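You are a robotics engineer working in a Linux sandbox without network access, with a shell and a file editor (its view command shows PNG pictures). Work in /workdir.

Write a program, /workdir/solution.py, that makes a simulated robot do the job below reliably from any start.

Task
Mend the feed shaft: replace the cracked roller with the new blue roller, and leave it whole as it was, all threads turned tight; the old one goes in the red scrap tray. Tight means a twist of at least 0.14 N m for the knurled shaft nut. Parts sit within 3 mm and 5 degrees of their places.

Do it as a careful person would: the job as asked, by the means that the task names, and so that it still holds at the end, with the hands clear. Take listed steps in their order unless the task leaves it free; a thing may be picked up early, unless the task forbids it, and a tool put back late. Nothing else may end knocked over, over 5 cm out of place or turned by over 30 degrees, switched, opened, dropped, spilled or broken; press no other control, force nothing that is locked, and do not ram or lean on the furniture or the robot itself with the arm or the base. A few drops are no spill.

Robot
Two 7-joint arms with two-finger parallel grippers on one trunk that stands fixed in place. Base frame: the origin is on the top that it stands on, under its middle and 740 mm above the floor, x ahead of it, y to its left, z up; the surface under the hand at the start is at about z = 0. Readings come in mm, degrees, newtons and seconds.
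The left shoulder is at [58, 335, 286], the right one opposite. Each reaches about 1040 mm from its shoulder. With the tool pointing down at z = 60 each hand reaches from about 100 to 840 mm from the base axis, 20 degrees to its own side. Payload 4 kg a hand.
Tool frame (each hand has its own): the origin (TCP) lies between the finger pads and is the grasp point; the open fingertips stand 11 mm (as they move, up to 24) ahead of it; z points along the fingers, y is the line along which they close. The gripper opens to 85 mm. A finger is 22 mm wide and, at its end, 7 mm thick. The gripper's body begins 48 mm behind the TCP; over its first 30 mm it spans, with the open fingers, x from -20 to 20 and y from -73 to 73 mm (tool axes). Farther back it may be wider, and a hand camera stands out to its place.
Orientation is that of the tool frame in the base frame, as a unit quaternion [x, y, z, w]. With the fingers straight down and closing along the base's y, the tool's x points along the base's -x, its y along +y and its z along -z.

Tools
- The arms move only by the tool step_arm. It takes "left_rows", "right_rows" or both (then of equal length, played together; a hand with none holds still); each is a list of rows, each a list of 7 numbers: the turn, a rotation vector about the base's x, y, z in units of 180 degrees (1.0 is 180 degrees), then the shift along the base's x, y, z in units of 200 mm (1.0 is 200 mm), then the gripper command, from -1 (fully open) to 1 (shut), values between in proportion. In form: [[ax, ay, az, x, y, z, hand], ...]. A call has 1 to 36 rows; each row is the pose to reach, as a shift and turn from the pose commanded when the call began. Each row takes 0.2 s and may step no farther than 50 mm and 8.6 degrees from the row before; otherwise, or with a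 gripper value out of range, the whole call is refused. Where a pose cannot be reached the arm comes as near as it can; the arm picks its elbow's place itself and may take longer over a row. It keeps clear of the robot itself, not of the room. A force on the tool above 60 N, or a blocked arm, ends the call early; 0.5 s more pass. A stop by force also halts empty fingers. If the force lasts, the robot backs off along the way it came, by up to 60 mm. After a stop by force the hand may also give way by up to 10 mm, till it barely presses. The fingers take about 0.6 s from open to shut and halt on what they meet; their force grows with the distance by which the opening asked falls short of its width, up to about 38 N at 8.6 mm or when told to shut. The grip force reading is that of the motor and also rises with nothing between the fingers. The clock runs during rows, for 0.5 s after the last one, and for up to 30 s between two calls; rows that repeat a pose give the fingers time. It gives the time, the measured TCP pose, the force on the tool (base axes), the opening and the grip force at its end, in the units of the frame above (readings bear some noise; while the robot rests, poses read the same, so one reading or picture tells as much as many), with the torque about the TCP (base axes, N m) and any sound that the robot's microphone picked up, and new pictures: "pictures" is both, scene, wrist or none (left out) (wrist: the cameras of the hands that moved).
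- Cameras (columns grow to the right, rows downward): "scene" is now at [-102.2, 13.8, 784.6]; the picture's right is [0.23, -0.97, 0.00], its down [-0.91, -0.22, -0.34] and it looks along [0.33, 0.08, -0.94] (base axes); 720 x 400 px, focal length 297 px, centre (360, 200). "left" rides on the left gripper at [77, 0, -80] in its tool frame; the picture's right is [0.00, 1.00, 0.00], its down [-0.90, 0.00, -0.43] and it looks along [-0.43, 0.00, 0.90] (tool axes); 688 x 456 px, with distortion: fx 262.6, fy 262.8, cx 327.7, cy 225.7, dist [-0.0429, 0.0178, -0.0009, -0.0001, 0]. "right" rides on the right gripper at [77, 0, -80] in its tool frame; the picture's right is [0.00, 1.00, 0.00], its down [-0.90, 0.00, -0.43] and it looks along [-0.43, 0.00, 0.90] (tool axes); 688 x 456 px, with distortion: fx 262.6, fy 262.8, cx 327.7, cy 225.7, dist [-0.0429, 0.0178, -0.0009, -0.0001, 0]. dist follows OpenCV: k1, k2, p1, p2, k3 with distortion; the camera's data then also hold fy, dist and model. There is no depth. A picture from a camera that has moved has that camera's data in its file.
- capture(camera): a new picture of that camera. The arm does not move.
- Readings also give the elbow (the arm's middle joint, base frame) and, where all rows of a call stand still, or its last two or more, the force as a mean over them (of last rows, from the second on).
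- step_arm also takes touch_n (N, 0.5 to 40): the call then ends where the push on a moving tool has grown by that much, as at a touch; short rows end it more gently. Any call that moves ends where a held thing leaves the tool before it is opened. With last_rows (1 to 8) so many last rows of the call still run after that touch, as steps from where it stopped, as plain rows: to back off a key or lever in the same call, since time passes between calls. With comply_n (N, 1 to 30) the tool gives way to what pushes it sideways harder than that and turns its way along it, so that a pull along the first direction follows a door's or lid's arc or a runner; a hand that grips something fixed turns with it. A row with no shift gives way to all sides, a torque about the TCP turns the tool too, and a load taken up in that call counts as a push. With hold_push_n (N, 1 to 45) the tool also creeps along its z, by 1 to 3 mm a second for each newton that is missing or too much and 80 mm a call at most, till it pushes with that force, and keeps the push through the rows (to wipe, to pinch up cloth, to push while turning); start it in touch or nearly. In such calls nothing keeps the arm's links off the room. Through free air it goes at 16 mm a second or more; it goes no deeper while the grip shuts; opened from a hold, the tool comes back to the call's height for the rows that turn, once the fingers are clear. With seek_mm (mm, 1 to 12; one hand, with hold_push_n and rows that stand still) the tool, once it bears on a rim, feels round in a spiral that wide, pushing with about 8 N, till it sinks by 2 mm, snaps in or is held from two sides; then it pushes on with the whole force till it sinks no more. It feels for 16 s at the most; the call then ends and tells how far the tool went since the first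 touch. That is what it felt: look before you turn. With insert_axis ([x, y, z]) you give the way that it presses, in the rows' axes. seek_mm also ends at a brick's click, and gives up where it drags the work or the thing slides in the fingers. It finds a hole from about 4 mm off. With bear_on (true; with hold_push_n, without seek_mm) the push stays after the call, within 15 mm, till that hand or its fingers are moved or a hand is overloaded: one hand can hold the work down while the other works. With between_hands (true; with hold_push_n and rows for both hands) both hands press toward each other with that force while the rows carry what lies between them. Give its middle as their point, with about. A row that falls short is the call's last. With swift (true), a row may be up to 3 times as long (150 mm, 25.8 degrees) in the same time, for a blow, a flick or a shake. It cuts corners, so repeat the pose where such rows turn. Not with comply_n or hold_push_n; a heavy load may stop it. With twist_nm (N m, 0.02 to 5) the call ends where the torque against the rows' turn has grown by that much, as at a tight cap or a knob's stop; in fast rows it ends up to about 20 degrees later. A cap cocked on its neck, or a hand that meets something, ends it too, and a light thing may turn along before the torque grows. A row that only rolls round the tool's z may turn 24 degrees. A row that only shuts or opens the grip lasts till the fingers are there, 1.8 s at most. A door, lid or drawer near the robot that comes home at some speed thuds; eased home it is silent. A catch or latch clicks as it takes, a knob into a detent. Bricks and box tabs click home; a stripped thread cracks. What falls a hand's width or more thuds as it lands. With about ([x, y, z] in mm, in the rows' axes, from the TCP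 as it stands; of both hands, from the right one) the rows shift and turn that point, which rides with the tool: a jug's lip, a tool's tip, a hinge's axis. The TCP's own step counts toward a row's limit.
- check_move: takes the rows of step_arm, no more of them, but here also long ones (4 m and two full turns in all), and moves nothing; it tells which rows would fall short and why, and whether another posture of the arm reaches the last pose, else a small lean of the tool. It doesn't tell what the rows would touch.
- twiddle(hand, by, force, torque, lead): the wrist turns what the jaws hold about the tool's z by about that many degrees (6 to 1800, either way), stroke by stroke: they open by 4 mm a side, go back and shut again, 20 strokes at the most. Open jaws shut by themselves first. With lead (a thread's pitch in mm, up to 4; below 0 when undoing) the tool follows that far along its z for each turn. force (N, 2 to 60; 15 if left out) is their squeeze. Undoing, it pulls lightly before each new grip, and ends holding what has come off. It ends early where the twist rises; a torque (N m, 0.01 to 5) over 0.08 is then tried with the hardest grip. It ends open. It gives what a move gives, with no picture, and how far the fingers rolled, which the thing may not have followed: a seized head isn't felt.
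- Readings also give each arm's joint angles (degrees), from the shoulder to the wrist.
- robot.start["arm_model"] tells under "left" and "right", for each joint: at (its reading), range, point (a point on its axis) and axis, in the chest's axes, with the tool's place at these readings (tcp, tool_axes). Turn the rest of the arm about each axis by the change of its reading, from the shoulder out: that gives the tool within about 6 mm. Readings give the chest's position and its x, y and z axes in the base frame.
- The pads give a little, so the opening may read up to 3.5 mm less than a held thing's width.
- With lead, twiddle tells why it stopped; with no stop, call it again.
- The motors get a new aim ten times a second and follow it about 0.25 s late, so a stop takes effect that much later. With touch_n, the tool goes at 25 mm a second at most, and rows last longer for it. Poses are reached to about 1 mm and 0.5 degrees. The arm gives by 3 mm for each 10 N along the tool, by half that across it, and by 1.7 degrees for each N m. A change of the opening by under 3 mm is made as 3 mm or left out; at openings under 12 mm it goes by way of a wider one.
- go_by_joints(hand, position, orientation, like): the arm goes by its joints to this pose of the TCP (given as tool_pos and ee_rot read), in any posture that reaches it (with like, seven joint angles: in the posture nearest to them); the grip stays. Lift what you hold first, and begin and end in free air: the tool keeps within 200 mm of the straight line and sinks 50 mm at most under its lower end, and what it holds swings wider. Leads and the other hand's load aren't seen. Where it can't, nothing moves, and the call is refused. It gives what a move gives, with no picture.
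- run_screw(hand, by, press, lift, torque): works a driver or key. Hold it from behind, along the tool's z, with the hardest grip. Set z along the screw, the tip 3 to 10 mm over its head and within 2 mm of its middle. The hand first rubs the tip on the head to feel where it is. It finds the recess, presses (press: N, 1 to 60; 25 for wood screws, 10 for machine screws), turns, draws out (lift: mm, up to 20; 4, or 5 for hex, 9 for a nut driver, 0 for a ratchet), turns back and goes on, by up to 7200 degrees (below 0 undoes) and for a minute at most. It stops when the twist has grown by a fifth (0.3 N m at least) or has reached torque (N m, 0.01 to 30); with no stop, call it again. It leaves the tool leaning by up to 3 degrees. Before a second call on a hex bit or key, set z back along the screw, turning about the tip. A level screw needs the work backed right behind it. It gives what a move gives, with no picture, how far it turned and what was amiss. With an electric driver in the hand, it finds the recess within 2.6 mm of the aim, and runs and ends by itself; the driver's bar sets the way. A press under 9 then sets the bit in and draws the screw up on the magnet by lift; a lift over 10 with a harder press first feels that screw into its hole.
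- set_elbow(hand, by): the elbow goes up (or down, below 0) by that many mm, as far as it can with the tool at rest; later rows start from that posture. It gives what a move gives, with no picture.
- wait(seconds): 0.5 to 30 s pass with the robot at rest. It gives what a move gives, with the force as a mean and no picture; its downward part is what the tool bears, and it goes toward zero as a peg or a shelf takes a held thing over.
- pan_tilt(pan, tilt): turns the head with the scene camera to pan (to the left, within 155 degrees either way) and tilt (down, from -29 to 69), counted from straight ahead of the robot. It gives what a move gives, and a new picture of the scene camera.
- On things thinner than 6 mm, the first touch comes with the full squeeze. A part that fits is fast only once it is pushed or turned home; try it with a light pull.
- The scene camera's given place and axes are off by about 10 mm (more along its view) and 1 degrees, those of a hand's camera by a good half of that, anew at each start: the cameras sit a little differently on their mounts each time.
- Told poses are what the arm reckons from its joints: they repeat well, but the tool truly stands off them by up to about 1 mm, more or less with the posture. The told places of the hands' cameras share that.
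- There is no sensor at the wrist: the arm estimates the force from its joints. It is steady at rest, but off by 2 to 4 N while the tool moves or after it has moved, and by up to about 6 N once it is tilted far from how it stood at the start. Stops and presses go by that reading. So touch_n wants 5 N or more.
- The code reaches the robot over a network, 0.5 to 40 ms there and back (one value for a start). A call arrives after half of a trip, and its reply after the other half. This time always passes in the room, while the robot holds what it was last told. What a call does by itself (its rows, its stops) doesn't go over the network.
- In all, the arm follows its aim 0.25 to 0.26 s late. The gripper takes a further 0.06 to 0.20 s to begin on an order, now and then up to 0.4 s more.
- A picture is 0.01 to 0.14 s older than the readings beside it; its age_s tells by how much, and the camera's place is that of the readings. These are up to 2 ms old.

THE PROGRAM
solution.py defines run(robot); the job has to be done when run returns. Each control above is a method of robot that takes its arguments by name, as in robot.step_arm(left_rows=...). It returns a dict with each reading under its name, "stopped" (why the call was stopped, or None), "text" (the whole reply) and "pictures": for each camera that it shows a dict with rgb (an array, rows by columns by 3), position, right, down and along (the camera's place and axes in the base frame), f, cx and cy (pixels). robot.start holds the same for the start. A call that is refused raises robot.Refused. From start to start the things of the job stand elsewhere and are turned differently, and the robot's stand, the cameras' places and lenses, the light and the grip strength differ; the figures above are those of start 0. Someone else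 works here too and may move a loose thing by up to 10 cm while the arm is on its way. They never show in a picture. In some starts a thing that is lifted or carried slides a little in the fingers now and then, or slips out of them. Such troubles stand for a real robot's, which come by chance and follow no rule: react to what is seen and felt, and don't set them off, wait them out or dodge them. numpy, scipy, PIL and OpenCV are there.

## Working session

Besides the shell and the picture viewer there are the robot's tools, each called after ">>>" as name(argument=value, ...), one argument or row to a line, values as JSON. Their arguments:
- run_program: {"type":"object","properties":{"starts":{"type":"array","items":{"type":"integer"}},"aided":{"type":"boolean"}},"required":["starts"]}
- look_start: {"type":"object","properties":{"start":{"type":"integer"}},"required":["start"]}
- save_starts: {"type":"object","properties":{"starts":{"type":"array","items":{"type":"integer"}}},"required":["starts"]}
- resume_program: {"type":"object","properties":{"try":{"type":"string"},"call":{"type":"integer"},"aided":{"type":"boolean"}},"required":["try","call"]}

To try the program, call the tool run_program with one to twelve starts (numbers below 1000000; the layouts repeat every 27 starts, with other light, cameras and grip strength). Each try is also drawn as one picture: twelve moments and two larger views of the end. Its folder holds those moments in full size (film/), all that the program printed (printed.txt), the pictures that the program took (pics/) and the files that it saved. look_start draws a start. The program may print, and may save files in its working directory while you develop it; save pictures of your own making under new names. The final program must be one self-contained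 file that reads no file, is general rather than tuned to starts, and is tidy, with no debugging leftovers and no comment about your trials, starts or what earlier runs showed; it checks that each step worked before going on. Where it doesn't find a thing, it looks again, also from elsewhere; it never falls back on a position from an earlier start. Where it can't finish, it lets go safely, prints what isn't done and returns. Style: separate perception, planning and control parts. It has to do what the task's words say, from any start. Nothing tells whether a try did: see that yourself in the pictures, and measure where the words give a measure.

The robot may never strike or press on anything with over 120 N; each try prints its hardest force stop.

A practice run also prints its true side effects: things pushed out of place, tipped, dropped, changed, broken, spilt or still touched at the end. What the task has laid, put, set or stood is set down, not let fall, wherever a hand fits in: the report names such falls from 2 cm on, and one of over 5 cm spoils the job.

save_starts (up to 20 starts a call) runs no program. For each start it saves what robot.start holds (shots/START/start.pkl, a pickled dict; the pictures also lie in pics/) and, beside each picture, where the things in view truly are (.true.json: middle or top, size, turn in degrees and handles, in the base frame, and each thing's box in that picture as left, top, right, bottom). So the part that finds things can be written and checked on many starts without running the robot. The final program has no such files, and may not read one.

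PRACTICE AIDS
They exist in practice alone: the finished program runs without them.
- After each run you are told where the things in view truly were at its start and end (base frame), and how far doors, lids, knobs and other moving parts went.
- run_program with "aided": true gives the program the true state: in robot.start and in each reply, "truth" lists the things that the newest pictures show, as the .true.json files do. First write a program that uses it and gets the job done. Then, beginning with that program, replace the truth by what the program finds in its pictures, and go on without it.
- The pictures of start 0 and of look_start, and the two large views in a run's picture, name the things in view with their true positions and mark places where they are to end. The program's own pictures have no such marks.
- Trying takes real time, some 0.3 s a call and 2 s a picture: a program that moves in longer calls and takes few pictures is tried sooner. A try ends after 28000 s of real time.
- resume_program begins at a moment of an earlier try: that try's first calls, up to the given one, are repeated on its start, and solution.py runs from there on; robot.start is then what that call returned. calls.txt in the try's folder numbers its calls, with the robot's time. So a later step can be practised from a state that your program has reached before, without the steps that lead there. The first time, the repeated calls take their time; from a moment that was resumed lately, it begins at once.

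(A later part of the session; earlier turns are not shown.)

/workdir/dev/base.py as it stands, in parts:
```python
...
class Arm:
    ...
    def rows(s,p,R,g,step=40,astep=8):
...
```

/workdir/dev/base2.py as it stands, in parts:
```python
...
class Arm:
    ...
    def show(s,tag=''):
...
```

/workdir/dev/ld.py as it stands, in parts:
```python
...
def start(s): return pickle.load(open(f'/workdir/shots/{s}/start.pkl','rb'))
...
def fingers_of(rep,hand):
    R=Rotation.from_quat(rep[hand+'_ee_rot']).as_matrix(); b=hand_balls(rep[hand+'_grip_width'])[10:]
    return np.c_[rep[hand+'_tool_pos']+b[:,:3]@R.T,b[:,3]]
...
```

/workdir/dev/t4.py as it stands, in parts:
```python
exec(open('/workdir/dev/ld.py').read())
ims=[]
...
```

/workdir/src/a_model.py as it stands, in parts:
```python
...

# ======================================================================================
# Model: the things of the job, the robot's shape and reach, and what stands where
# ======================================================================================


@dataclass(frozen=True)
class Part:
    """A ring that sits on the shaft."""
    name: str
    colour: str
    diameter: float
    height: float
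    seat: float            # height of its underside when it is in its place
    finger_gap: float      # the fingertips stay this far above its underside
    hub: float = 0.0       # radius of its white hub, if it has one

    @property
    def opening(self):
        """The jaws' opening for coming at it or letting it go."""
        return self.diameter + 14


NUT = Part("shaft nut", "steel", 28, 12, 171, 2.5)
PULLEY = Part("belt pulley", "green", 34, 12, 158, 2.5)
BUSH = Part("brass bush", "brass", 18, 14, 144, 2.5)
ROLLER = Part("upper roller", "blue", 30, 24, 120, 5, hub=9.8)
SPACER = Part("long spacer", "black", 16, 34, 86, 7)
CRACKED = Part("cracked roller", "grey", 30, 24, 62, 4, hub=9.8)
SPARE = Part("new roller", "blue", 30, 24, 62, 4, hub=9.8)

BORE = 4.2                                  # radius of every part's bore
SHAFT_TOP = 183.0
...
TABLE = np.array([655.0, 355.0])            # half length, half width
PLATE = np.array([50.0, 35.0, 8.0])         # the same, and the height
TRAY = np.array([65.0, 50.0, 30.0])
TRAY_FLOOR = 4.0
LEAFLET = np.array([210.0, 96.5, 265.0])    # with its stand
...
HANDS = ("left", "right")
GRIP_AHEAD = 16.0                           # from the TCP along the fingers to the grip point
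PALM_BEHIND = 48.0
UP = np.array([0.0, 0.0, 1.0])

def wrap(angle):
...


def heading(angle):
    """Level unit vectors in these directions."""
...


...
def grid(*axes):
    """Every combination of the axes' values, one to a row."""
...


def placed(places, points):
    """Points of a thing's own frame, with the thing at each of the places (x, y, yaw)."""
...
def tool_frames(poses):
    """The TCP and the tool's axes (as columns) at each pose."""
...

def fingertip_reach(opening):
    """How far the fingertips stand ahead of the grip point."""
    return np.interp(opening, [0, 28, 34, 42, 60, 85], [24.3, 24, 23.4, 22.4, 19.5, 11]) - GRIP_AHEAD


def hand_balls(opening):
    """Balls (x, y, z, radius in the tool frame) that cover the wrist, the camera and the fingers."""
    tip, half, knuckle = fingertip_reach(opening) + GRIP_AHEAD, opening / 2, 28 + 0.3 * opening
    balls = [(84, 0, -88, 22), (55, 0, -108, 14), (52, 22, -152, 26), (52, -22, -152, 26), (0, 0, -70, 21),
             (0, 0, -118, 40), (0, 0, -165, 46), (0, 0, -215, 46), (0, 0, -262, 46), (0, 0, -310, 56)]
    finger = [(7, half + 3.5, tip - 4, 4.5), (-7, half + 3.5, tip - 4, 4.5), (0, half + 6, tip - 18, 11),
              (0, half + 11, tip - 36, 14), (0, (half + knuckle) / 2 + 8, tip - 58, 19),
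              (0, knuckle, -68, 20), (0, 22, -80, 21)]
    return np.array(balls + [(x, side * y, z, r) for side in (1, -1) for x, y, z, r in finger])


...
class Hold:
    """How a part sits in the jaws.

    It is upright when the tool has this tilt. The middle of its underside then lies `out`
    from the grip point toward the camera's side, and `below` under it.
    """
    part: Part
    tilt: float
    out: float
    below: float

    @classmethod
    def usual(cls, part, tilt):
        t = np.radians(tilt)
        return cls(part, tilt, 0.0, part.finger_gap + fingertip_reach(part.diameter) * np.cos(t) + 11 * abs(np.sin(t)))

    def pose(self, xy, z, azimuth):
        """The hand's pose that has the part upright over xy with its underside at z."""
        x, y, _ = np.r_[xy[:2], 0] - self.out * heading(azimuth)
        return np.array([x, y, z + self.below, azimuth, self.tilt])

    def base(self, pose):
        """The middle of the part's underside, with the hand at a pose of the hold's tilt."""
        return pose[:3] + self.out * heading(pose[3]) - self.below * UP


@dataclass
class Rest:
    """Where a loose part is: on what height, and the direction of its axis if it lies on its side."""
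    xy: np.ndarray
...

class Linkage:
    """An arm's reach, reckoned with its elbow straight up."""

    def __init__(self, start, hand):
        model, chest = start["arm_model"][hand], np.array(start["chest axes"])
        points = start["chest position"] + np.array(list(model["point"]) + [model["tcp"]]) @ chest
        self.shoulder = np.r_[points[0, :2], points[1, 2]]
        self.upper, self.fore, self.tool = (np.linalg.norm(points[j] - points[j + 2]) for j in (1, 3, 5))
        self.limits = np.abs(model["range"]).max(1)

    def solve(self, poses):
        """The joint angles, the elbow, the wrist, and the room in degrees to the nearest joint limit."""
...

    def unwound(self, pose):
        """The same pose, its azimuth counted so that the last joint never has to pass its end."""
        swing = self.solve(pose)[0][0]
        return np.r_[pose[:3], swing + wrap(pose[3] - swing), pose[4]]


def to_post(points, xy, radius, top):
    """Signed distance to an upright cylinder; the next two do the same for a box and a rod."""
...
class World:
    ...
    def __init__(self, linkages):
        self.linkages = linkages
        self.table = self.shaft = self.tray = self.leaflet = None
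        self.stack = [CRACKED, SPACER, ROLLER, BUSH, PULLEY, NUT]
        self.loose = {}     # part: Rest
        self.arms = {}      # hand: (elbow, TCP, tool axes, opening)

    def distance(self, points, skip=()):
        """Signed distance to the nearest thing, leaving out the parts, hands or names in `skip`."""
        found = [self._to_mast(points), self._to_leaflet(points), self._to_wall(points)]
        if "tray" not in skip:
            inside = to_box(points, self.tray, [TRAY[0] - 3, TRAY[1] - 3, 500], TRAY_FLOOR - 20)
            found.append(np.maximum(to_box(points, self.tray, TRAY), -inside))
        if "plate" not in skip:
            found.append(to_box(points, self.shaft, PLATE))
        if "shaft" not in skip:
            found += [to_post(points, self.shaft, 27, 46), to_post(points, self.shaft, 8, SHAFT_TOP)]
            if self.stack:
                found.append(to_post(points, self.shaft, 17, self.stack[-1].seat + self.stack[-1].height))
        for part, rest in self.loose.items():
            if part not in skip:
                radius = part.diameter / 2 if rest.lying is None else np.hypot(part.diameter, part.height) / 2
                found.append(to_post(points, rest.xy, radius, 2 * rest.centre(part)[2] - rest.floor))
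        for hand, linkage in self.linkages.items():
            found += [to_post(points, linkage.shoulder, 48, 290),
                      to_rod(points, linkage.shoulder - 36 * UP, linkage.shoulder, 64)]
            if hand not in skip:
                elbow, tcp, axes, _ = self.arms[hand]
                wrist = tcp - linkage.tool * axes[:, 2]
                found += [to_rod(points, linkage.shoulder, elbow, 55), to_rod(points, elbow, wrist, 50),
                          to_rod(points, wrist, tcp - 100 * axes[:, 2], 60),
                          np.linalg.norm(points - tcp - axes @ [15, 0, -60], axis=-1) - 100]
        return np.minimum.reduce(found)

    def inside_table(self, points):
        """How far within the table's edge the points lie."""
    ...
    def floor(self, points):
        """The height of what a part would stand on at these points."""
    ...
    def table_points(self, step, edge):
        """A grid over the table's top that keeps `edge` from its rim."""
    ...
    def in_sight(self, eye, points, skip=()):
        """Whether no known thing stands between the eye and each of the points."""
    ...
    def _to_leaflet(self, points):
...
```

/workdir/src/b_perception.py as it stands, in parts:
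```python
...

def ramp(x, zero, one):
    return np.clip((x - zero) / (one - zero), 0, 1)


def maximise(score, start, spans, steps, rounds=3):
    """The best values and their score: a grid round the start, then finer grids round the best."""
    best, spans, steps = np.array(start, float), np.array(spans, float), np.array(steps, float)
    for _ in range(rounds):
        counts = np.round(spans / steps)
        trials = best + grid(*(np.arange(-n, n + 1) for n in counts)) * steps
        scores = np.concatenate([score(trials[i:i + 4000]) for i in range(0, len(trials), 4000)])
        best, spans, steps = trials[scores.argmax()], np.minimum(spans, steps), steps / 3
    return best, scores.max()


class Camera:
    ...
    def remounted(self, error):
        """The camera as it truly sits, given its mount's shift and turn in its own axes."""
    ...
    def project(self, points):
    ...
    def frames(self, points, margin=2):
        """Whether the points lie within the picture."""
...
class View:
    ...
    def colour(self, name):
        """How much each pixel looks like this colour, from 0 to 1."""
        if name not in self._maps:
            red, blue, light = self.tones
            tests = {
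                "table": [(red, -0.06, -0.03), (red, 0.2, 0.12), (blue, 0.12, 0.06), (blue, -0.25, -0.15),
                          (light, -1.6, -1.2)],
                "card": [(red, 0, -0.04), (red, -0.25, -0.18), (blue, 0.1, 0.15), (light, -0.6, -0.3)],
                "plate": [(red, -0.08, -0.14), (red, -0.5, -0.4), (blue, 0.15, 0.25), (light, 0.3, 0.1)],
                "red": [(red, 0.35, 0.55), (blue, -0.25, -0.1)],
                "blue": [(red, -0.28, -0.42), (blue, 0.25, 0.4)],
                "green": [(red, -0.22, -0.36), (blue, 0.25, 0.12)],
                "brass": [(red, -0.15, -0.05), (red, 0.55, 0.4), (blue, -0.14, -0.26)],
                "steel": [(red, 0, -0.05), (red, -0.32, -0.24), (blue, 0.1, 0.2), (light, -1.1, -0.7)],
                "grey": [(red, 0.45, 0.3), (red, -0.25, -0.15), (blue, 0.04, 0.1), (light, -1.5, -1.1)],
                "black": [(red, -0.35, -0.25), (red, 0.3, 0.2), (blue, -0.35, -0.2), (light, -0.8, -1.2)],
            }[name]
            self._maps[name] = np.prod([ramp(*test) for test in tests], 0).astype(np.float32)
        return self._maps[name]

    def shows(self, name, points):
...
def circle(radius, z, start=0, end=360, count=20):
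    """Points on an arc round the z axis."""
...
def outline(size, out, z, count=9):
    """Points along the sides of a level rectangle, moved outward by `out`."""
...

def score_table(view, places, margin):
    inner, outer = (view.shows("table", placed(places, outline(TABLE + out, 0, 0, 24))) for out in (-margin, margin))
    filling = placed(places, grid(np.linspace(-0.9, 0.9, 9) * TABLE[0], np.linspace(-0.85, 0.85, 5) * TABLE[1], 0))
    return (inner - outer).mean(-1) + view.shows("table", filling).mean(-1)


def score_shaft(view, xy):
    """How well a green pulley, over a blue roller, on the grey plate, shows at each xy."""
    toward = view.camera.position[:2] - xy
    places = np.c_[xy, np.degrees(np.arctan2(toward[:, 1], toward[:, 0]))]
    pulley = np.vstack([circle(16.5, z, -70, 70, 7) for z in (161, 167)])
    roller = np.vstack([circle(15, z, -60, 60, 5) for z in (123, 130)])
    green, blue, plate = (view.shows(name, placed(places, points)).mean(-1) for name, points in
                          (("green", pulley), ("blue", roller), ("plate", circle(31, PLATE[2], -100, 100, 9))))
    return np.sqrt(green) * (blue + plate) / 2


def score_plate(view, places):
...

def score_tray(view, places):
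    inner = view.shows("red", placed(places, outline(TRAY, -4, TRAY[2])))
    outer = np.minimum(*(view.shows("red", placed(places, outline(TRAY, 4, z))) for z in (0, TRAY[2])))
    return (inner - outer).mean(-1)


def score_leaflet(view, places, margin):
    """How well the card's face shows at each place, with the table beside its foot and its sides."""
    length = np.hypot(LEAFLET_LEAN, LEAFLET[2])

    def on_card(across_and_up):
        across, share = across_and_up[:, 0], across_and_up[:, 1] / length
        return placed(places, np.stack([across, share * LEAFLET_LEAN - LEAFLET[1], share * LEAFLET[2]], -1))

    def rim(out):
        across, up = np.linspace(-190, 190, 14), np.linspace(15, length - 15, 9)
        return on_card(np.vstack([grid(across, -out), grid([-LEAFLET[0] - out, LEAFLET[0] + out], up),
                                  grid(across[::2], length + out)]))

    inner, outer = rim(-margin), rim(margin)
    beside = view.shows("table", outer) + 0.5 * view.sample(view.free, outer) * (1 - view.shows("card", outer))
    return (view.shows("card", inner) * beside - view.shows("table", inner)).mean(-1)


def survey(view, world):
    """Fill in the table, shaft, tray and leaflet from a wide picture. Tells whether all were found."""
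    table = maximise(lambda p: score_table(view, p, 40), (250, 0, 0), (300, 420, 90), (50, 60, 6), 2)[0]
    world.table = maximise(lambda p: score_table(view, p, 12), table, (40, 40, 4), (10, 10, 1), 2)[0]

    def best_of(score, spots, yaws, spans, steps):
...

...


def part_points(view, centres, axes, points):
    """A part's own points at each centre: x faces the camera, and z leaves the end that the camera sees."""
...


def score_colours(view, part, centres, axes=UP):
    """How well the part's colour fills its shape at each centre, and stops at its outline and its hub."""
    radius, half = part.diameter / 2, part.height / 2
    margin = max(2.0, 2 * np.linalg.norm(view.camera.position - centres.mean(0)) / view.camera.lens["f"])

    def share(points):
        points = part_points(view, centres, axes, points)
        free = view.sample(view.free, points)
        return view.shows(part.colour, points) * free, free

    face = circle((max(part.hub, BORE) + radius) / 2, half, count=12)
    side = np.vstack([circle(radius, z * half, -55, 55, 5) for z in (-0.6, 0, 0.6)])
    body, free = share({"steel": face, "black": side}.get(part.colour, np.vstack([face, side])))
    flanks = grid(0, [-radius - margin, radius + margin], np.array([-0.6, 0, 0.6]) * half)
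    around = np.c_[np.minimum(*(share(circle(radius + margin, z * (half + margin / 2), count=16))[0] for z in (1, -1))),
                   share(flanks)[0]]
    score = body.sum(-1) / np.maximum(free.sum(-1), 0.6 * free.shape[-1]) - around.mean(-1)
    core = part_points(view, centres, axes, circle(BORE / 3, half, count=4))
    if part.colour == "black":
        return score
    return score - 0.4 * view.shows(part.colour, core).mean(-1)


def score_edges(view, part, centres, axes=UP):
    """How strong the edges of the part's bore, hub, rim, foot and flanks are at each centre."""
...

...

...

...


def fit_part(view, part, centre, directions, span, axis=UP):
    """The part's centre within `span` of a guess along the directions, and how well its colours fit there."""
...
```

View /workdir/pics/m.png

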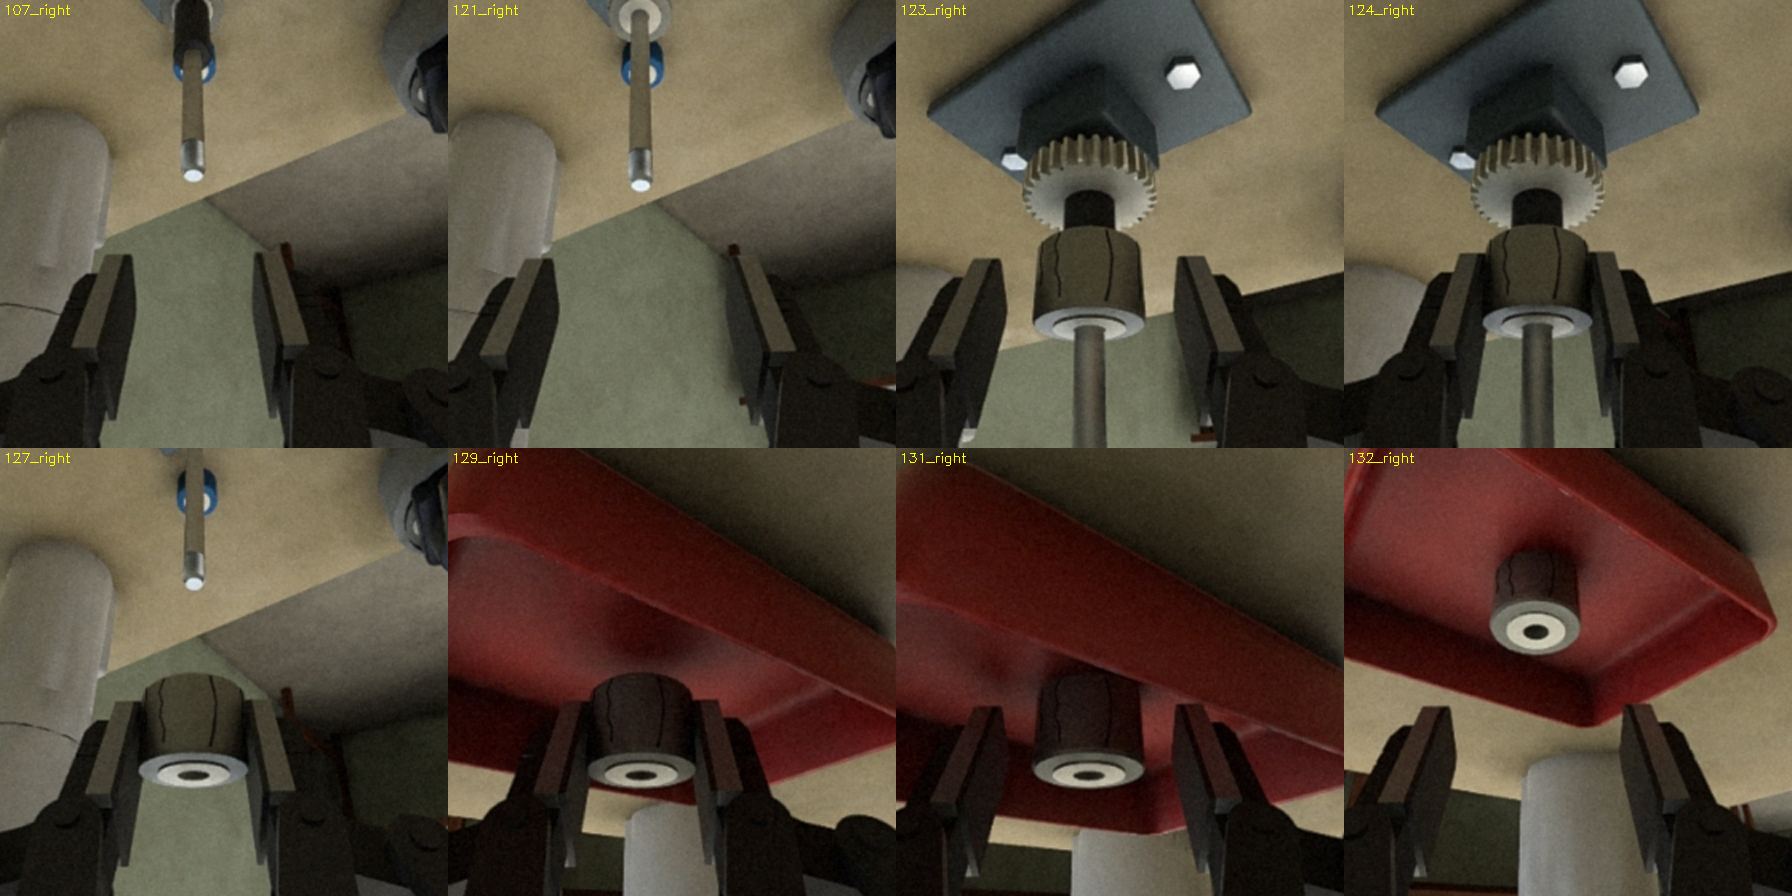

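```bash
cd /workdir && python3 - <<'E'
p='src/a_model.py'; s=open(p).read()
a=s.index("@dataclass\nclass Rest"); b=s.index("class Linkage")
s=s[:a]+'''@dataclass
class Rest:
    """Where a part is: how high its underside, and the direction of its axis if it lies on its side."""
    xy: np.ndarray
    floor: float = 0.0
    lying: Optional[float] = None
    on_shaft: bool = False

    def centre(self, part):
        return np.r_[self.xy, self.floor + (part.height if self.lying is None else part.diameter) / 2]

    def axis(self):
        return UP if self.lying is None else heading(self.lying)


'''+s[b:]
s=s.replace('''        self.limits = np.abs(model["range"]).max(1)
''','''        self.limits = np.abs(model["range"]).max(1)
        self.roll_sign = np.sign(np.subtract(model["point"][6], model["tcp"]) @ model["axis"][6])
''')
s=s.replace('''    def unwound(self, pose):
        """The same pose, its azimuth counted so that the last joint never has to pass its end."""
        swing = self.solve(pose)[0][0]
        return np.r_[pose[:3], swing + wrap(pose[3] - swing), pose[4]]
''','''    def unwound(self, poses, last_joint=0.0):
        """The same poses, their azimuths counted so that the last joint never has to pass its end."""
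        poses = np.array(poses, float)
        middle = self.solve(poses)[0][..., 0] + self.roll_sign * last_joint
        poses[..., 3] = middle + wrap(poses[..., 3] - middle)
        return poses
''')
s=s.replace('''def fingertip_reach''','''def pose_of(tcp, axes):
    """The inverse of tool_frames."""
    angles = np.arctan2([axes[0, 1], -axes[2, 0]], [-axes[1, 1], -axes[2, 2]])
    return np.r_[tcp + GRIP_AHEAD * axes[:, 2], np.degrees(angles)]


def fingertip_reach''')
s=s.replace('''        self.stack = [CRACKED, SPACER, ROLLER, BUSH, PULLEY, NUT]
        self.loose = {}     # part: Rest
''','''        self.rests = {}     # part: Rest, unless it is held or lost
''')
s=s.replace('''            if self.stack:
                found.append(to_post(points, self.shaft, 17, self.stack[-1].seat + self.stack[-1].height))
        for part, rest in self.loose.items():
            if part not in skip:
''','''        for part, rest in self.rests.items():
            if part not in skip and not (rest.on_shaft and "shaft" in skip):
''')
s=s.replace('''    def distance(self, points, skip=()):''','''    def on_shaft(self, height):
        return Rest(self.shaft[:2], height, on_shaft=True)

    def shift(self, by):
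        """Move all that is known by this much in x and y."""
        for place in (self.table, self.shaft, self.tray, self.leaflet):
            place[:2] += by
        for rest in self.rests.values():
            rest.xy = self.shaft[:2] if rest.on_shaft else rest.xy + by

    def distance(self, points, skip=()):''')
s=s.replace("self._to_leaflet(points), self._to_wall","self._to_leaflet(points) - 8, self._to_wall")
s=s.replace('''SPARE = Part("new roller", "blue", 30, 24, 62, 4, hub=9.8)
''','''SPARE = Part("new roller", "blue", 30, 24, 62, 4, hub=9.8)
STACK = (CRACKED, SPACER, ROLLER, BUSH, PULLEY, NUT)
''')
s=s.replace("PALM_BEHIND = 48.0\n","")
s=s.replace('''    """Balls (x, y, z, radius in the tool frame) that cover the wrist, the camera and the fingers."""''','''    """Balls (x, y, z, radius in the tool frame) that cover the camera and the wrist, and the fingers."""''')
s=s.replace("    return np.array(balls + [(x, side * y, z, r) for side in (1, -1) for x, y, z, r in finger])","    return np.array(balls, float), np.array([(x, side * y, z, r) for side in (1, -1) for x, y, z, r in finger])")
open(p,'w').write(s)

p='src/b_perception.py'; s=open(p).read()
s=s.replace('''                "black":''','''                "dark": [(light, -0.5, -0.9)],
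                "black":''')
a=s.index("def score_table"); b=s.index("def score_shaft")
s=s[:a]+'''def score_table(view, places, margin):
    inner, outer = (placed(places, outline(TABLE + out, 0, 0, 24)) for out in (-margin, margin))
    filling = placed(places, grid(np.linspace(-0.9, 0.9, 9) * TABLE[0], np.linspace(-0.85, 0.85, 5) * TABLE[1], 0))
    rim = (view.shows("table", inner) - view.shows("table", outer)) * view.sample(view.free, outer)
    return rim.mean(-1) + (view.shows("table", filling) - 0.5 * view.sample(view.free, filling)).mean(-1)


'''+s[b:]
a=s.index("def score_tray"); b=s.index("def score_leaflet")
s=s[:a]+'''def score_tray(view, places):
    """How well the red stops at the tray's rim, as far as that is in the picture."""
    inner, outer, foot = (placed(places, outline(TRAY, *at)) for at in ((-4, TRAY[2]), (4, TRAY[2]), (4, 0)))
    free = view.sample(view.free, inner) * view.sample(view.free, outer)
    step = view.shows("red", inner) - np.minimum(view.shows("red", outer), view.shows("red", foot))
    return (step * free).sum(-1) / np.maximum(free.sum(-1), 0.5 * free.shape[-1])


'''+s[b:]
a=s.index("def survey"); b=s.index("def part_points")
s=s[:a]+'''def best_place(score, spots, yaws, spans, steps):
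    """The best of the spots at any of the yaws, refined, and its score."""
    trials = np.array([(*spot[:2], yaw) for spot in spots for yaw in yaws]).reshape(-1, 3)
    if len(trials) == 0:
        return None, 0.0
    return maximise(score, trials[in_batches(score, trials).argmax()], spans, steps)


def find_tray(view, world):
    spots = world.table_points(10, 30)
    spots = spots[view.shows("red", spots + 20 * UP) > 0.3]
    return best_place(lambda p: score_tray(view, p), spots, range(0, 180, 10), (9, 9, 9), (3, 3, 3))


def survey(view, world):
    """Fill in the table, shaft, tray and leaflet from a wide picture. Tells whether all were found."""
    table = maximise(lambda p: score_table(view, p, 40), (250, 0, 0), (300, 420, 90), (50, 60, 6), 2)[0]
    world.table = maximise(lambda p: score_table(view, p, 12), table, (40, 40, 4), (10, 10, 1), 2)[0]
    shaft, shaft_fit = best_place(lambda p: score_shaft(view, p[:, :2]), world.table_points(6, 30), [0],
                                  (6, 6, 0), (2, 2, 1))
    tray, tray_fit = find_tray(view, world)
    spots = world.table_points(16, 50)
    leaflet, leaflet_fit = best_place(lambda p: score_leaflet(view, p, 16),
                                      spots[view.shows("card", spots + LEAFLET[2] / 2 * UP) > 0.3],
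                                      range(-180, 180, 6), (12, 12, 6), (6, 6, 2))
    if shaft_fit < 0.25 or min(tray_fit, leaflet_fit) < 0.4:
        return False
    world.shaft = maximise(lambda p: score_plate(view, p), shaft, (6, 6, 90), (3, 3, 6))[0]
    world.tray = tray
    world.leaflet = maximise(lambda p: score_leaflet(view, p, 6), leaflet, (16, 16, 4), (4, 4, 1))[0]
    world.table[2] += 180 * (abs(wrap(leaflet[2] - world.table[2])) > 90)
    world.rests = {part: world.on_shaft(part.seat) for part in STACK}
    return True


'''+s[b:]
s=s.replace('''def maximise(''','''def in_batches(function, rows):
    return np.concatenate([function(rows[i:i + 4000]) for i in range(0, len(rows), 4000)])


def maximise(''').replace("        scores = np.concatenate([score(trials[i:i + 4000]) for i in range(0, len(trials), 4000)])\n","        scores = in_batches(score, trials)\n")
a=s.index("def score_colours"); b=s.index("def score_edges")
s=s[:a]+'''def score_colours(view, part, centres, axes=UP):
    """How well the part's colour fills its shape at each centre, and stops at its outline and its bore."""
    radius, half = part.diameter / 2, part.height / 2
    margin = max(2.0, 2 * np.linalg.norm(view.camera.position - centres.mean(0)) / view.camera.lens["f"])

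    def sample(points, shade=False):
        points = part_points(view, centres, axes, points)
        free, shown = view.sample(view.free, points), view.shows(part.colour, points)
        return free * (np.maximum(shown, view.shows("dark", points)) if shade else shown), free

    def share(points, shade=False):
        shown, free = sample(points, shade)
        return shown.sum(-1) / np.maximum(free.sum(-1), 0.6 * len(points))

    face = circle((max(part.hub, BORE) + radius) / 2, half, count=12)
    side = np.vstack([circle(radius, z * half, -55, 55, 5) for z in (-0.6, 0, 0.6)])
    body = 0.7 * np.maximum(share(face), share(side)) + 0.3 * share(np.vstack([face, side]), shade=True)
    ends = np.minimum(*(sample(circle(radius + margin, z * (half + margin / 2), count=16))[0] for z in (1, -1)))
    flanks = sample(grid(0, [-radius - margin, radius + margin], np.array([-0.6, 0, 0.6]) * half))[0]
    bore = 0 if part.colour == "black" else share(circle(BORE / 3, half, count=4))
    return body - np.c_[ends, flanks].mean(-1) - 0.4 * bore


'''+s[b:]
s+='''

def find_part(view, world, part, near=None, radius=140):
    """Where the part stands or lies, near a place or anywhere in the picture; None if it does not show."""
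    spots = world.table_points(4, 5)
    if near is not None:
        spots = spots[np.linalg.norm(spots[:, :2] - near, axis=-1) < radius]
    spots = spots[view.camera.frames(spots, 8)]
    spots = spots + world.floor(spots)[:, None] * UP
    glimpse = view.shows(part.colour, spots[:, None] + circle(part.diameter / 3, part.height * 0.8, count=6))
    spots = spots[(glimpse.sum(-1) > 1) & (world.distance(spots + 12 * UP, (part, "plate", *HANDS)) > 3)]
    best, best_score = None, 0.0
    for lying in [None] + list(range(0, 180, 15)) if len(spots) else []:
        rest = Rest(np.zeros(2), 0.0, lying)
        centres = spots + rest.centre(part)
        scores = in_batches(lambda c: score_colours(view, part, c, rest.axis()), centres)
        order = np.argsort(-scores)[:60]
        order = order[(scores[order] > 0.3) & world.in_sight(view.camera.position, centres[order], (part, *HANDS))]
        if len(order):
            rest, fit = refit(view, part, Rest(spots[order[0], :2], spots[order[0], 2], lying), 4)
            score = fit + score_edges(view, part, rest.centre(part)[None], rest.axis())[0] + 0.1 * (lying is None)
            if fit > GOOD_FIT and score > best_score:
                best, best_score = rest, score
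    return best


def refit(view, part, rest, span):
    """The part's rest as this picture shows it, within `span` of the given one, and how well it fits."""
    centre, fit = fit_part(view, part, rest.centre(part), np.eye(3)[:2], span, rest.axis())
    lying = rest.lying
    if lying is not None:
        def score(trials):
            centres, axes = np.c_[trials[:, :2], np.full(len(trials), centre[2])], heading(trials[:, 2])
            return score_colours(view, part, centres, axes) + score_edges(view, part, centres, axes)

        *xy, lying = maximise(score, (*centre[:2], lying), (1.5, 1.5, 9), (0.75, 0.75, 3), 2)[0]
        centre = np.array(xy)
    return Rest(centre[:2], rest.floor, lying, rest.on_shaft), fit


def is_bare(view, points):
    """Whether the picture shows nothing but the table at these points, leaving out hidden ones."""
    free = view.sample(view.free, points)
    return ((1 - view.shows("table", points)) * free).sum() <= 0.06 * len(points)


def fit_mount(views, part, rest):
    """How a hand's camera sits off its told place, from several views of a part; and the part's xy.

    Each view is fitted by itself. The error of the mount is what brings them to agree.
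    """
    told = [view.camera for view in views]
    centre, values = rest.centre(part), np.zeros(9)
    for span in (16, 4):
        sightings = []
        for view, camera in zip(views, told):
            view.camera = camera.remounted(values[:6])
            found, fit = fit_part(view, part, centre + values[6:], np.eye(3)[:2], span, rest.axis())
            if fit > POOR_FIT:
                sightings.append((camera, view.camera.project(found)))
        if len(sightings) < 3:
            return None

        def misfit(v):
            pixels = [camera.remounted(v[:6]).project(centre + v[6:]) - seen for camera, seen in sightings]
            return np.r_[np.ravel(pixels) / 0.5, v[:3] / 5, v[3:6] / 0.6, v[8] / 0.7]

        solution = least_squares(misfit, values, loss="soft_l1", f_scale=2)
        values = solution.x
    for view, camera in zip(views, told):
        view.camera = camera.remounted(values[:6])
    if np.median(np.abs(solution.fun[:2 * len(sightings)])) > 3:
        return None
    return values[:6], centre[:2] + values[6:8]
'''
s=s.replace('''def ramp(x, zero, one):''','''POOR_FIT, GOOD_FIT = 0.3, 0.5      # the least colour score for a thing that is expected there, and one that isn't


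def ramp(x, zero, one):''').replace("# ======================================================================================\n\n\nPOOR","# ======================================================================================\n\nPOOR")
open(p,'w').write(s)
p='dev/ld.py'; s=open(p).read()
s=s.replace("hand_balls(rep[hand+'_grip_width'])[10:]","hand_balls(rep[hand+'_grip_width'])[1]")
open(p,'w').write(s)
E
cat > src/c_planning.py <<'E'


# ======================================================================================
# Planning: which hand, from which side, by which way
# ======================================================================================

AZIMUTHS = np.arange(-180.0, 180.0, 10.0)
TRAVEL = SHAFT_TOP + 46             # the grip point's height on its way from place to place
HOVER = 48.0                        # how far over a part the hand stops to look
LEAST_ROOM, AMPLE_ROOM = 2.0, 25.0  # in mm to things, in degrees to joint limits
RELAY_COST, SWITCH_COST = 7.0, 8.0  # of setting a part down on the way, and of changing hands


@dataclass
class Approach:
    """A hand's way down to where a part rests or is to rest. At the nut, its wrist can roll by `stroke` either way."""
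    hand: str
    hold: Hold
    rest: Rest
    poses: np.ndarray
    cost: float
    stroke: float = 0.0

    @property
    def azimuth(self):
        return self.poses[-1, 3]


def cost_of(room):
    return np.where(room < LEAST_ROOM, np.inf, 100 / (np.clip(room, 0, AMPLE_ROOM) + 2))


def other(hand):
    return HANDS[1 - HANDS.index(hand)]


def between(start, end, count):
    """Poses on the straight way from each start to each end, the start left out."""
    share = np.arange(1, count + 1)[:, None] / count
    return start[..., None, :] + share * (end - start)[..., None, :]


def tilts_at_shaft(part):
    """Low on the shaft the hand has to lean, for the shaft to pass beside its palm."""
    return (0,) if part is NUT else (30,) if part.seat < ROLLER.seat else (0, 20)


class Planner:
    """Chooses among poses by the room that they leave. It moves nothing."""

    def __init__(self, world):
        self.world = world
        self.barred = []        # (hand, pose) that turned out not to work
        self.taken = []         # spots of the table that turned out not to be bare

    def balls(self, hand, poses, opening):
        """The centres and radii of balls that cover the hand and arm at each pose."""
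        linkage = self.world.linkages[hand]
        _, elbow, wrist, _ = linkage.solve(poses)
        tcp, axes = tool_frames(poses)
        shape = np.vstack(hand_balls(opening))
        links = [elbow + share * (wrist - elbow) for share in (0, 1 / 3, 2 / 3)] + [0.7 * elbow + 0.3 * linkage.shoulder]
        centres = tcp[..., None, :] + shape[:, :3] @ np.swapaxes(axes, -1, -2)
        return np.concatenate([centres, np.stack(links, -2)], -2), np.r_[shape[:, 3], [55] * len(links)]

    def room(self, hand, poses, opening, skip=()):
        """The least room round the arm, over the table or to a joint limit, at each pose."""
        centres, radii = self.balls(hand, poses, opening)
        body = len(hand_balls(opening)[0])
        return np.minimum.reduce([(self.world.distance(centres, (hand, *skip)) - radii).min(-1),
                                  (centres[..., :body, 2] - radii[:body]).min(-1),
                                  self.world.linkages[hand].solve(poses)[3]])

    def approaches(self, hand, hold, rest):
        """All workable ways down to a rest with this hold."""
        part = hold.part
        skip = (other(hand), part) + ("shaft",) * rest.on_shaft + ("plate",) * bool(rest.floor >= PLATE[2])
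        if rest.lying is None:
            ends = np.array([hold.pose(rest.xy, rest.floor, azimuth) for azimuth in AZIMUTHS])
        else:
            ends = np.array([hold.pose_lying(rest, rest.lying + turn) for turn in (0, 180)])
        found = []
        for slant in {0.0, 0.0 if rest.on_shaft else np.clip(np.tan(np.radians(ends[0, 4])), -0.6, 0.6)}:
            rise = np.minimum([TRAVEL, 150, 110, 80, HOVER, 12, 0], TRAVEL - ends[0, 2])
            poses = np.repeat(ends[:, None], len(rise), 1)
            poses[..., :3] += rise[:, None] * UP + slant * np.maximum(rise - 12, 0)[:, None] * heading(poses[..., 3])
            room, stroke = self.room(hand, poses, part.opening, skip).min(-1), np.zeros(len(ends))
            costs = cost_of(room) + abs(slant) + abs(hold.tilt) / part.height
            if part is NUT and rest.on_shaft:
                costs, stroke = self._strokes(room)
            found += [Approach(hand, hold, rest, way, cost, roll) for way, cost, roll
                      in zip(self.world.linkages[hand].unwound(poses), costs, stroke)
                      if np.isfinite(cost) and not self._is_barred(hand, way[-1])]
        return found

    @staticmethod
    def _strokes(room):
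        """For each azimuth, the cost and the reach of the best stroke about it."""
        reaches = np.array([2, 3, 4, 5, 6, 7])
        costs = np.array([2 * cost_of(np.min([np.roll(room, k) for k in range(-n, n + 1)], 0)) + 60 / n
                          - np.min([np.roll(room, k) for k in range(-n, n + 1)], 0) / 100 for n in reaches])
        return costs.min(0) - 12, reaches[costs.argmin(0)] * (AZIMUTHS[1] - AZIMUTHS[0])

    def _is_barred(self, hand, pose):
        return any(hand == side and np.abs(wrap(pose[3:] - bad[3:])).max() < 12
                   and np.linalg.norm(pose[:3] - bad[:3]) < 25 for side, bad in self.barred)

    def holds(self, part, rest):
        """The holds with which a part can be taken from its rest."""
        if rest.lying is not None:
            return [Hold.righting(part, tilt) for tilt in (35, -60)]
        return [Hold.usual(part, tilt) for tilt in (tilts_at_shaft(part) if rest.on_shaft else (0, 20, 30, -25, -45))]

    def placings(self, hand, hold, goal):
        """The ways to put a part, held so, in the tray or on the shaft."""
        if goal == "tray":
            return self.approaches(hand, hold, Rest(self.world.tray[:2], TRAY_FLOOR))
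        if goal == "shaft" and hold.tilt in tilts_at_shaft(hold.part):
            return self.approaches(hand, hold, self.world.on_shaft(hold.part.seat))
        return []

    def pickup(self, part, goal, hand_in_use, azimuths):
        """The best way to take a part that is to go to the goal; None if there is none."""
        rest, best, least = self.world.rests[part], None, np.inf
        for hand in HANDS:
            for hold in self.holds(part, rest):
                picks = self.approaches(hand, hold, rest)
                puts = self.placings(hand, hold, goal) if picks else []
                for pick in picks:
                    onward = min((put.cost + abs(put.azimuth - pick.azimuth) / 90 for put in puts), default=np.inf)
                    cost = (pick.cost + abs(pick.azimuth - azimuths[hand]) / 200 + SWITCH_COST * (hand != hand_in_use)
                            + min(onward, RELAY_COST + 3 * cost_of(AMPLE_ROOM)))
                    if cost < least:
                        best, least = pick, cost
        return best

    def putdown(self, hand, hold, goal, pose):
        """The best way to put a held part at its goal or, failing that, on a spot from which it can get there."""
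        puts = self.placings(hand, hold, goal)
        if puts:
            return min(puts, key=lambda put: put.cost + abs(put.azimuth - pose[3]) / 90)
        part, best, least = hold.part, None, np.inf
        final = [put for side in HANDS for tilt in tilts_at_shaft(part)
                 for put in self.placings(side, Hold.usual(part, tilt), "tray" if part is CRACKED else "shaft")]
        final = min(final, key=lambda put: put.cost + SWITCH_COST * (put.hand != hand), default=None)
        for spot, spot_cost in self.parking_spots(part, pose):
            rest = Rest(spot)
            onward = 0 if final is None else min((pick.cost + abs(pick.azimuth - final.azimuth) / 90 for pick
                                                  in self.approaches(final.hand, final.hold, rest)), default=100)
            for put in self.approaches(hand, hold, rest):
                cost = spot_cost + onward + put.cost + abs(put.azimuth - pose[3]) / 90
                if cost < least:
                    best, least = put, cost
        return best

    def parking_spots(self, part, pose):
        """A spread of open spots of the table, each with a cost for being hemmed in or far off."""
        world = self.world
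        spots = world.table_points(15, 70)
        openness = np.min([world.distance(spots + z * UP, (part, *HANDS)) for z in (10, 100, 200)], 0)
        for xy in self.taken + [rest.xy for known, rest in world.rests.items() if known is SPARE]:
            openness = np.minimum(openness, np.linalg.norm(spots[:, :2] - xy, axis=-1) - 45)
        costs = (0.4 * np.maximum(60 - openness, 0) + 0.05 * np.maximum(150 - world.inside_table(spots), 0)
                 + (np.linalg.norm(spots[:, :2] - world.shaft[:2], axis=-1)
                    + np.linalg.norm(spots[:, :2] - pose[:2], axis=-1)) / 70)
        chosen = []
        for i in np.argsort(costs):
            if openness[i] > 25 and all(np.linalg.norm(spots[i, :2] - spot) > 50 for spot, _ in chosen):
                chosen.append((spots[i, :2], costs[i]))
                if len(chosen) == 14:
                    break
        return chosen

    def first_hand(self):
        """The hand that can do the most of the job."""
        def cost(hand):
            sites = [(part, self.world.rests[part]) for part in (NUT, CRACKED, SPARE) if part in self.world.rests]
            return sum(min([way.cost for hold in self.holds(part, rest) for way in self.approaches(hand, hold, rest)]
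                           + [25]) for part, rest in sites + [(CRACKED, Rest(self.world.tray[:2], TRAY_FLOOR))])
        return min(HANDS, key=cost)

    def route(self, hand, start, end, opening):
        """The poses to go through, in free air, from one pose to another; None if no way is found."""
        def room(paths):
            return in_batches(lambda poses: self.room(hand, poses, opening), paths.reshape(-1, 5)).reshape(paths.shape[:-1]).min(-1)

        wanted = min(room(np.array([start, end])) - 2, 14)
        if room(between(start, end, 24)) >= wanted:
            return [end]
        middle, offsets = (start + end) / 2, np.arange(-210, 211, 70)
        places = grid(middle[0] + offsets, middle[1] + offsets, [TRAVEL + 10, 330, 430])
        vias = np.array([(*place, azimuth, tilt) for place in np.vstack([places, start[:3] + 90 * UP, end[:3] + 90 * UP])
                         for azimuth in (start[3], middle[3], end[3]) for tilt in {0, middle[4]}])
        vias = vias[self.room(hand, vias, opening) >= wanted]
        if len(vias) == 0:
            return None
        rooms = np.minimum(room(between(start, vias, 12)), room(between(vias, end, 12)))
        lengths = np.linalg.norm(vias - start, axis=-1) + np.linalg.norm(vias - end, axis=-1)
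        best = (np.minimum(rooms, 14) - lengths / 200).argmax()
        return [vias[best], end] if rooms[best] >= min(wanted, LEAST_ROOM) else None

    def retreats(self, hand, pose, busy_poses):
        """Poses, the best first, that take an idle arm out of the other's way; none if it is clear of it."""
        busy, busy_radii = self.balls(other(hand), busy_poses, 45)
        linkage = self.world.linkages[hand]
        swing, radius, z = grid(np.arange(-165, 166, 15), (230, 300, 380, 460), (330, 430)).T
        places = linkage.shoulder * [1, 1, 0] + radius[:, None] * heading(swing) + z[:, None] * UP
        roll = np.clip(pose[3] - linkage.solve(pose)[0][0], -110, 110)
        poses = np.c_[places, swing + roll, 0 * z]
        poses = np.vstack([pose, poses[self.room(hand, poses, 85, (other(hand),)) > 15]])
        gaps = []
        for candidate in poses:
            centres, radii = self.balls(hand, candidate, 85)
            gaps.append((np.linalg.norm(busy[..., None, :] - centres, axis=-1) - busy_radii[:, None] - radii).min())
        merit = np.minimum(gaps, 220) - np.linalg.norm(poses - pose, axis=-1) / 15
        return [] if gaps[0] > 90 else [poses[i] for i in np.argsort(-merit)[:8] if gaps[i] > gaps[0] + 20]

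    def viewpoints(self, hand, camera_at, target, azimuth, count):
        """Poses, as unlike as can be, from which the hand's camera has a point in good view."""
        dx, dy, dz, turn, tilt = grid((-45, 0, 45), (-45, 0, 45), (45, 80, 130), np.arange(-75, 76, 25), (0, 25)).T
        poses = self.world.linkages[hand].unwound(np.c_[target + np.c_[dx, dy, dz], azimuth + turn, tilt])
        poses = poses[(self.room(hand, poses, 85, (other(hand),)) > 18) & (np.abs(poses[:, 3] - azimuth) < 90)]
        good, looks = [], []
        for pose in poses:
            camera = camera_at(pose)
            u, v = camera.project(target) / camera.lens["size"]
            if 0.25 < u < 0.75 and 0.15 < v < 0.52:
                good.append(pose)
                looks.append(np.r_[(target - camera.position) @ camera.axes, 70 * heading(pose[3]), 2 * pose[4]])
        chosen = [int(np.linalg.norm(np.array(good) - np.r_[target + 45 * UP, azimuth, 0], axis=-1).argmin())] if good else []
        while 0 < len(chosen) < min(count, len(good)):
            gaps = np.linalg.norm(np.array(looks)[:, None] - np.array(looks)[chosen], axis=-1).min(-1)
            chosen.append(int(gaps.argmax()))
        return sorted((good[i] for i in chosen), key=lambda pose: pose[3])

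    def lookout(self, hand, camera_at, pose, points, weights):
        """The pose from which the hand's camera sees the most of these points of the table, and their weight."""
        places = self.world.table_points(70, 40)
        places = places[np.argsort(np.linalg.norm(places - points[weights.argmax()], axis=-1))[:40]]
        poses = np.array([(*place[:2], TRAVEL + 30, azimuth, 0) for place in places for azimuth in AZIMUTHS[::4]])
        poses = self.world.linkages[hand].unwound(poses[self.room(hand, poses, 85, (other(hand),)) > 15])
        shown = []
        for candidate in poses:
            camera = camera_at(candidate)
            shown.append(camera.frames(points, 25) & (camera.project(points)[:, 1] < 0.6 * camera.lens["size"][1])
                         & (np.linalg.norm(points - camera.position, axis=-1) < SIGHT))
        best, most, merit = None, 0.0, 0.0
        for i in np.argsort([-weights[mask].sum() for mask in shown])[:24]:
            seen = weights[shown[i]][self.world.in_sight(camera_at(poses[i]).position, points[shown[i]], HANDS)].sum()
            if seen / (1 + np.linalg.norm(poses[i] - pose) / 1000) > merit:
                best, most, merit = poses[i], seen, seen / (1 + np.linalg.norm(poses[i] - pose) / 1000)
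        return best, most
E
python3 - <<'E'
p='/workdir/src/a_model.py'; s=open(p).read()
s=s.replace('''    def pose(self, xy, z, azimuth):''','''    @classmethod
    def righting(cls, part, tilt):
        """A hold for a part that lies on its side; a quarter turn of the wrist to this tilt stands it up."""
        t = np.radians(abs(tilt) - 90)
        over_axis = 2.5 + fingertip_reach(part.diameter) * np.cos(t) + 11 * abs(np.sin(t)) - part.diameter / 2
        return cls(part, tilt, -np.sign(tilt) * max(over_axis, 0), cls.usual(part, tilt).below)

    def pose_lying(self, rest, azimuth):
        """The hand's pose that has this hold on a part that lies along the azimuth."""
        pose = np.array([0, 0, 0, azimuth, self.tilt - 90 * np.sign(self.tilt)])
        return pose + np.r_[rest.centre(self.part) - tool_frames(pose)[1] @ self.in_tool()[0], 0, 0]

    def in_tool(self):
        """The part's centre, from the grip point, and its axis, both in the tool's axes."""
        axes = tool_frames([0, 0, 0, 0, self.tilt])[1]
        return np.array([self.out, 0, self.part.height / 2 - self.below]) @ axes, UP @ axes

    def pose(self, xy, z, azimuth):''')
open(p,'w').write(s)
p='/workdir/src/b_perception.py'; s=open(p).read()
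s=s.replace("and one that isn't\n","and one that isn't\nSIGHT = 440.0                      # up to this distance a hand's camera makes out the smallest part\n")
open(p,'w').write(s)
E
python3 dev/t4.py | cut -c1-110 | sed -n '13p;19,20p;26p'
```

```text
12 shaft [-17.  12.  -1.] tray [-17.  21.   1.] leaf [-20.  15.  -0.] table [250. 143. -87.] fit [0.52] [0.62]
18 shaft [14.  8. -1.] tray [17.  5. -1.] leaf [25.  6.  1.] table [ 373. -120.  -40.] fit [0.61] [0.81] [0.83
19 shaft [-5. -6.  1.] tray [-9. -2.  1.] leaf [-9. -2.  0.] table [203. -57. -48.] fit [0.63] [0.53] [0.94] [
25 shaft [-7.  2. -2.] tray [-11.  -1.  -2.] leaf [-8.  0. -0.] table [290. 163. -92.] fit [0.54] [0.63] [0.99
```

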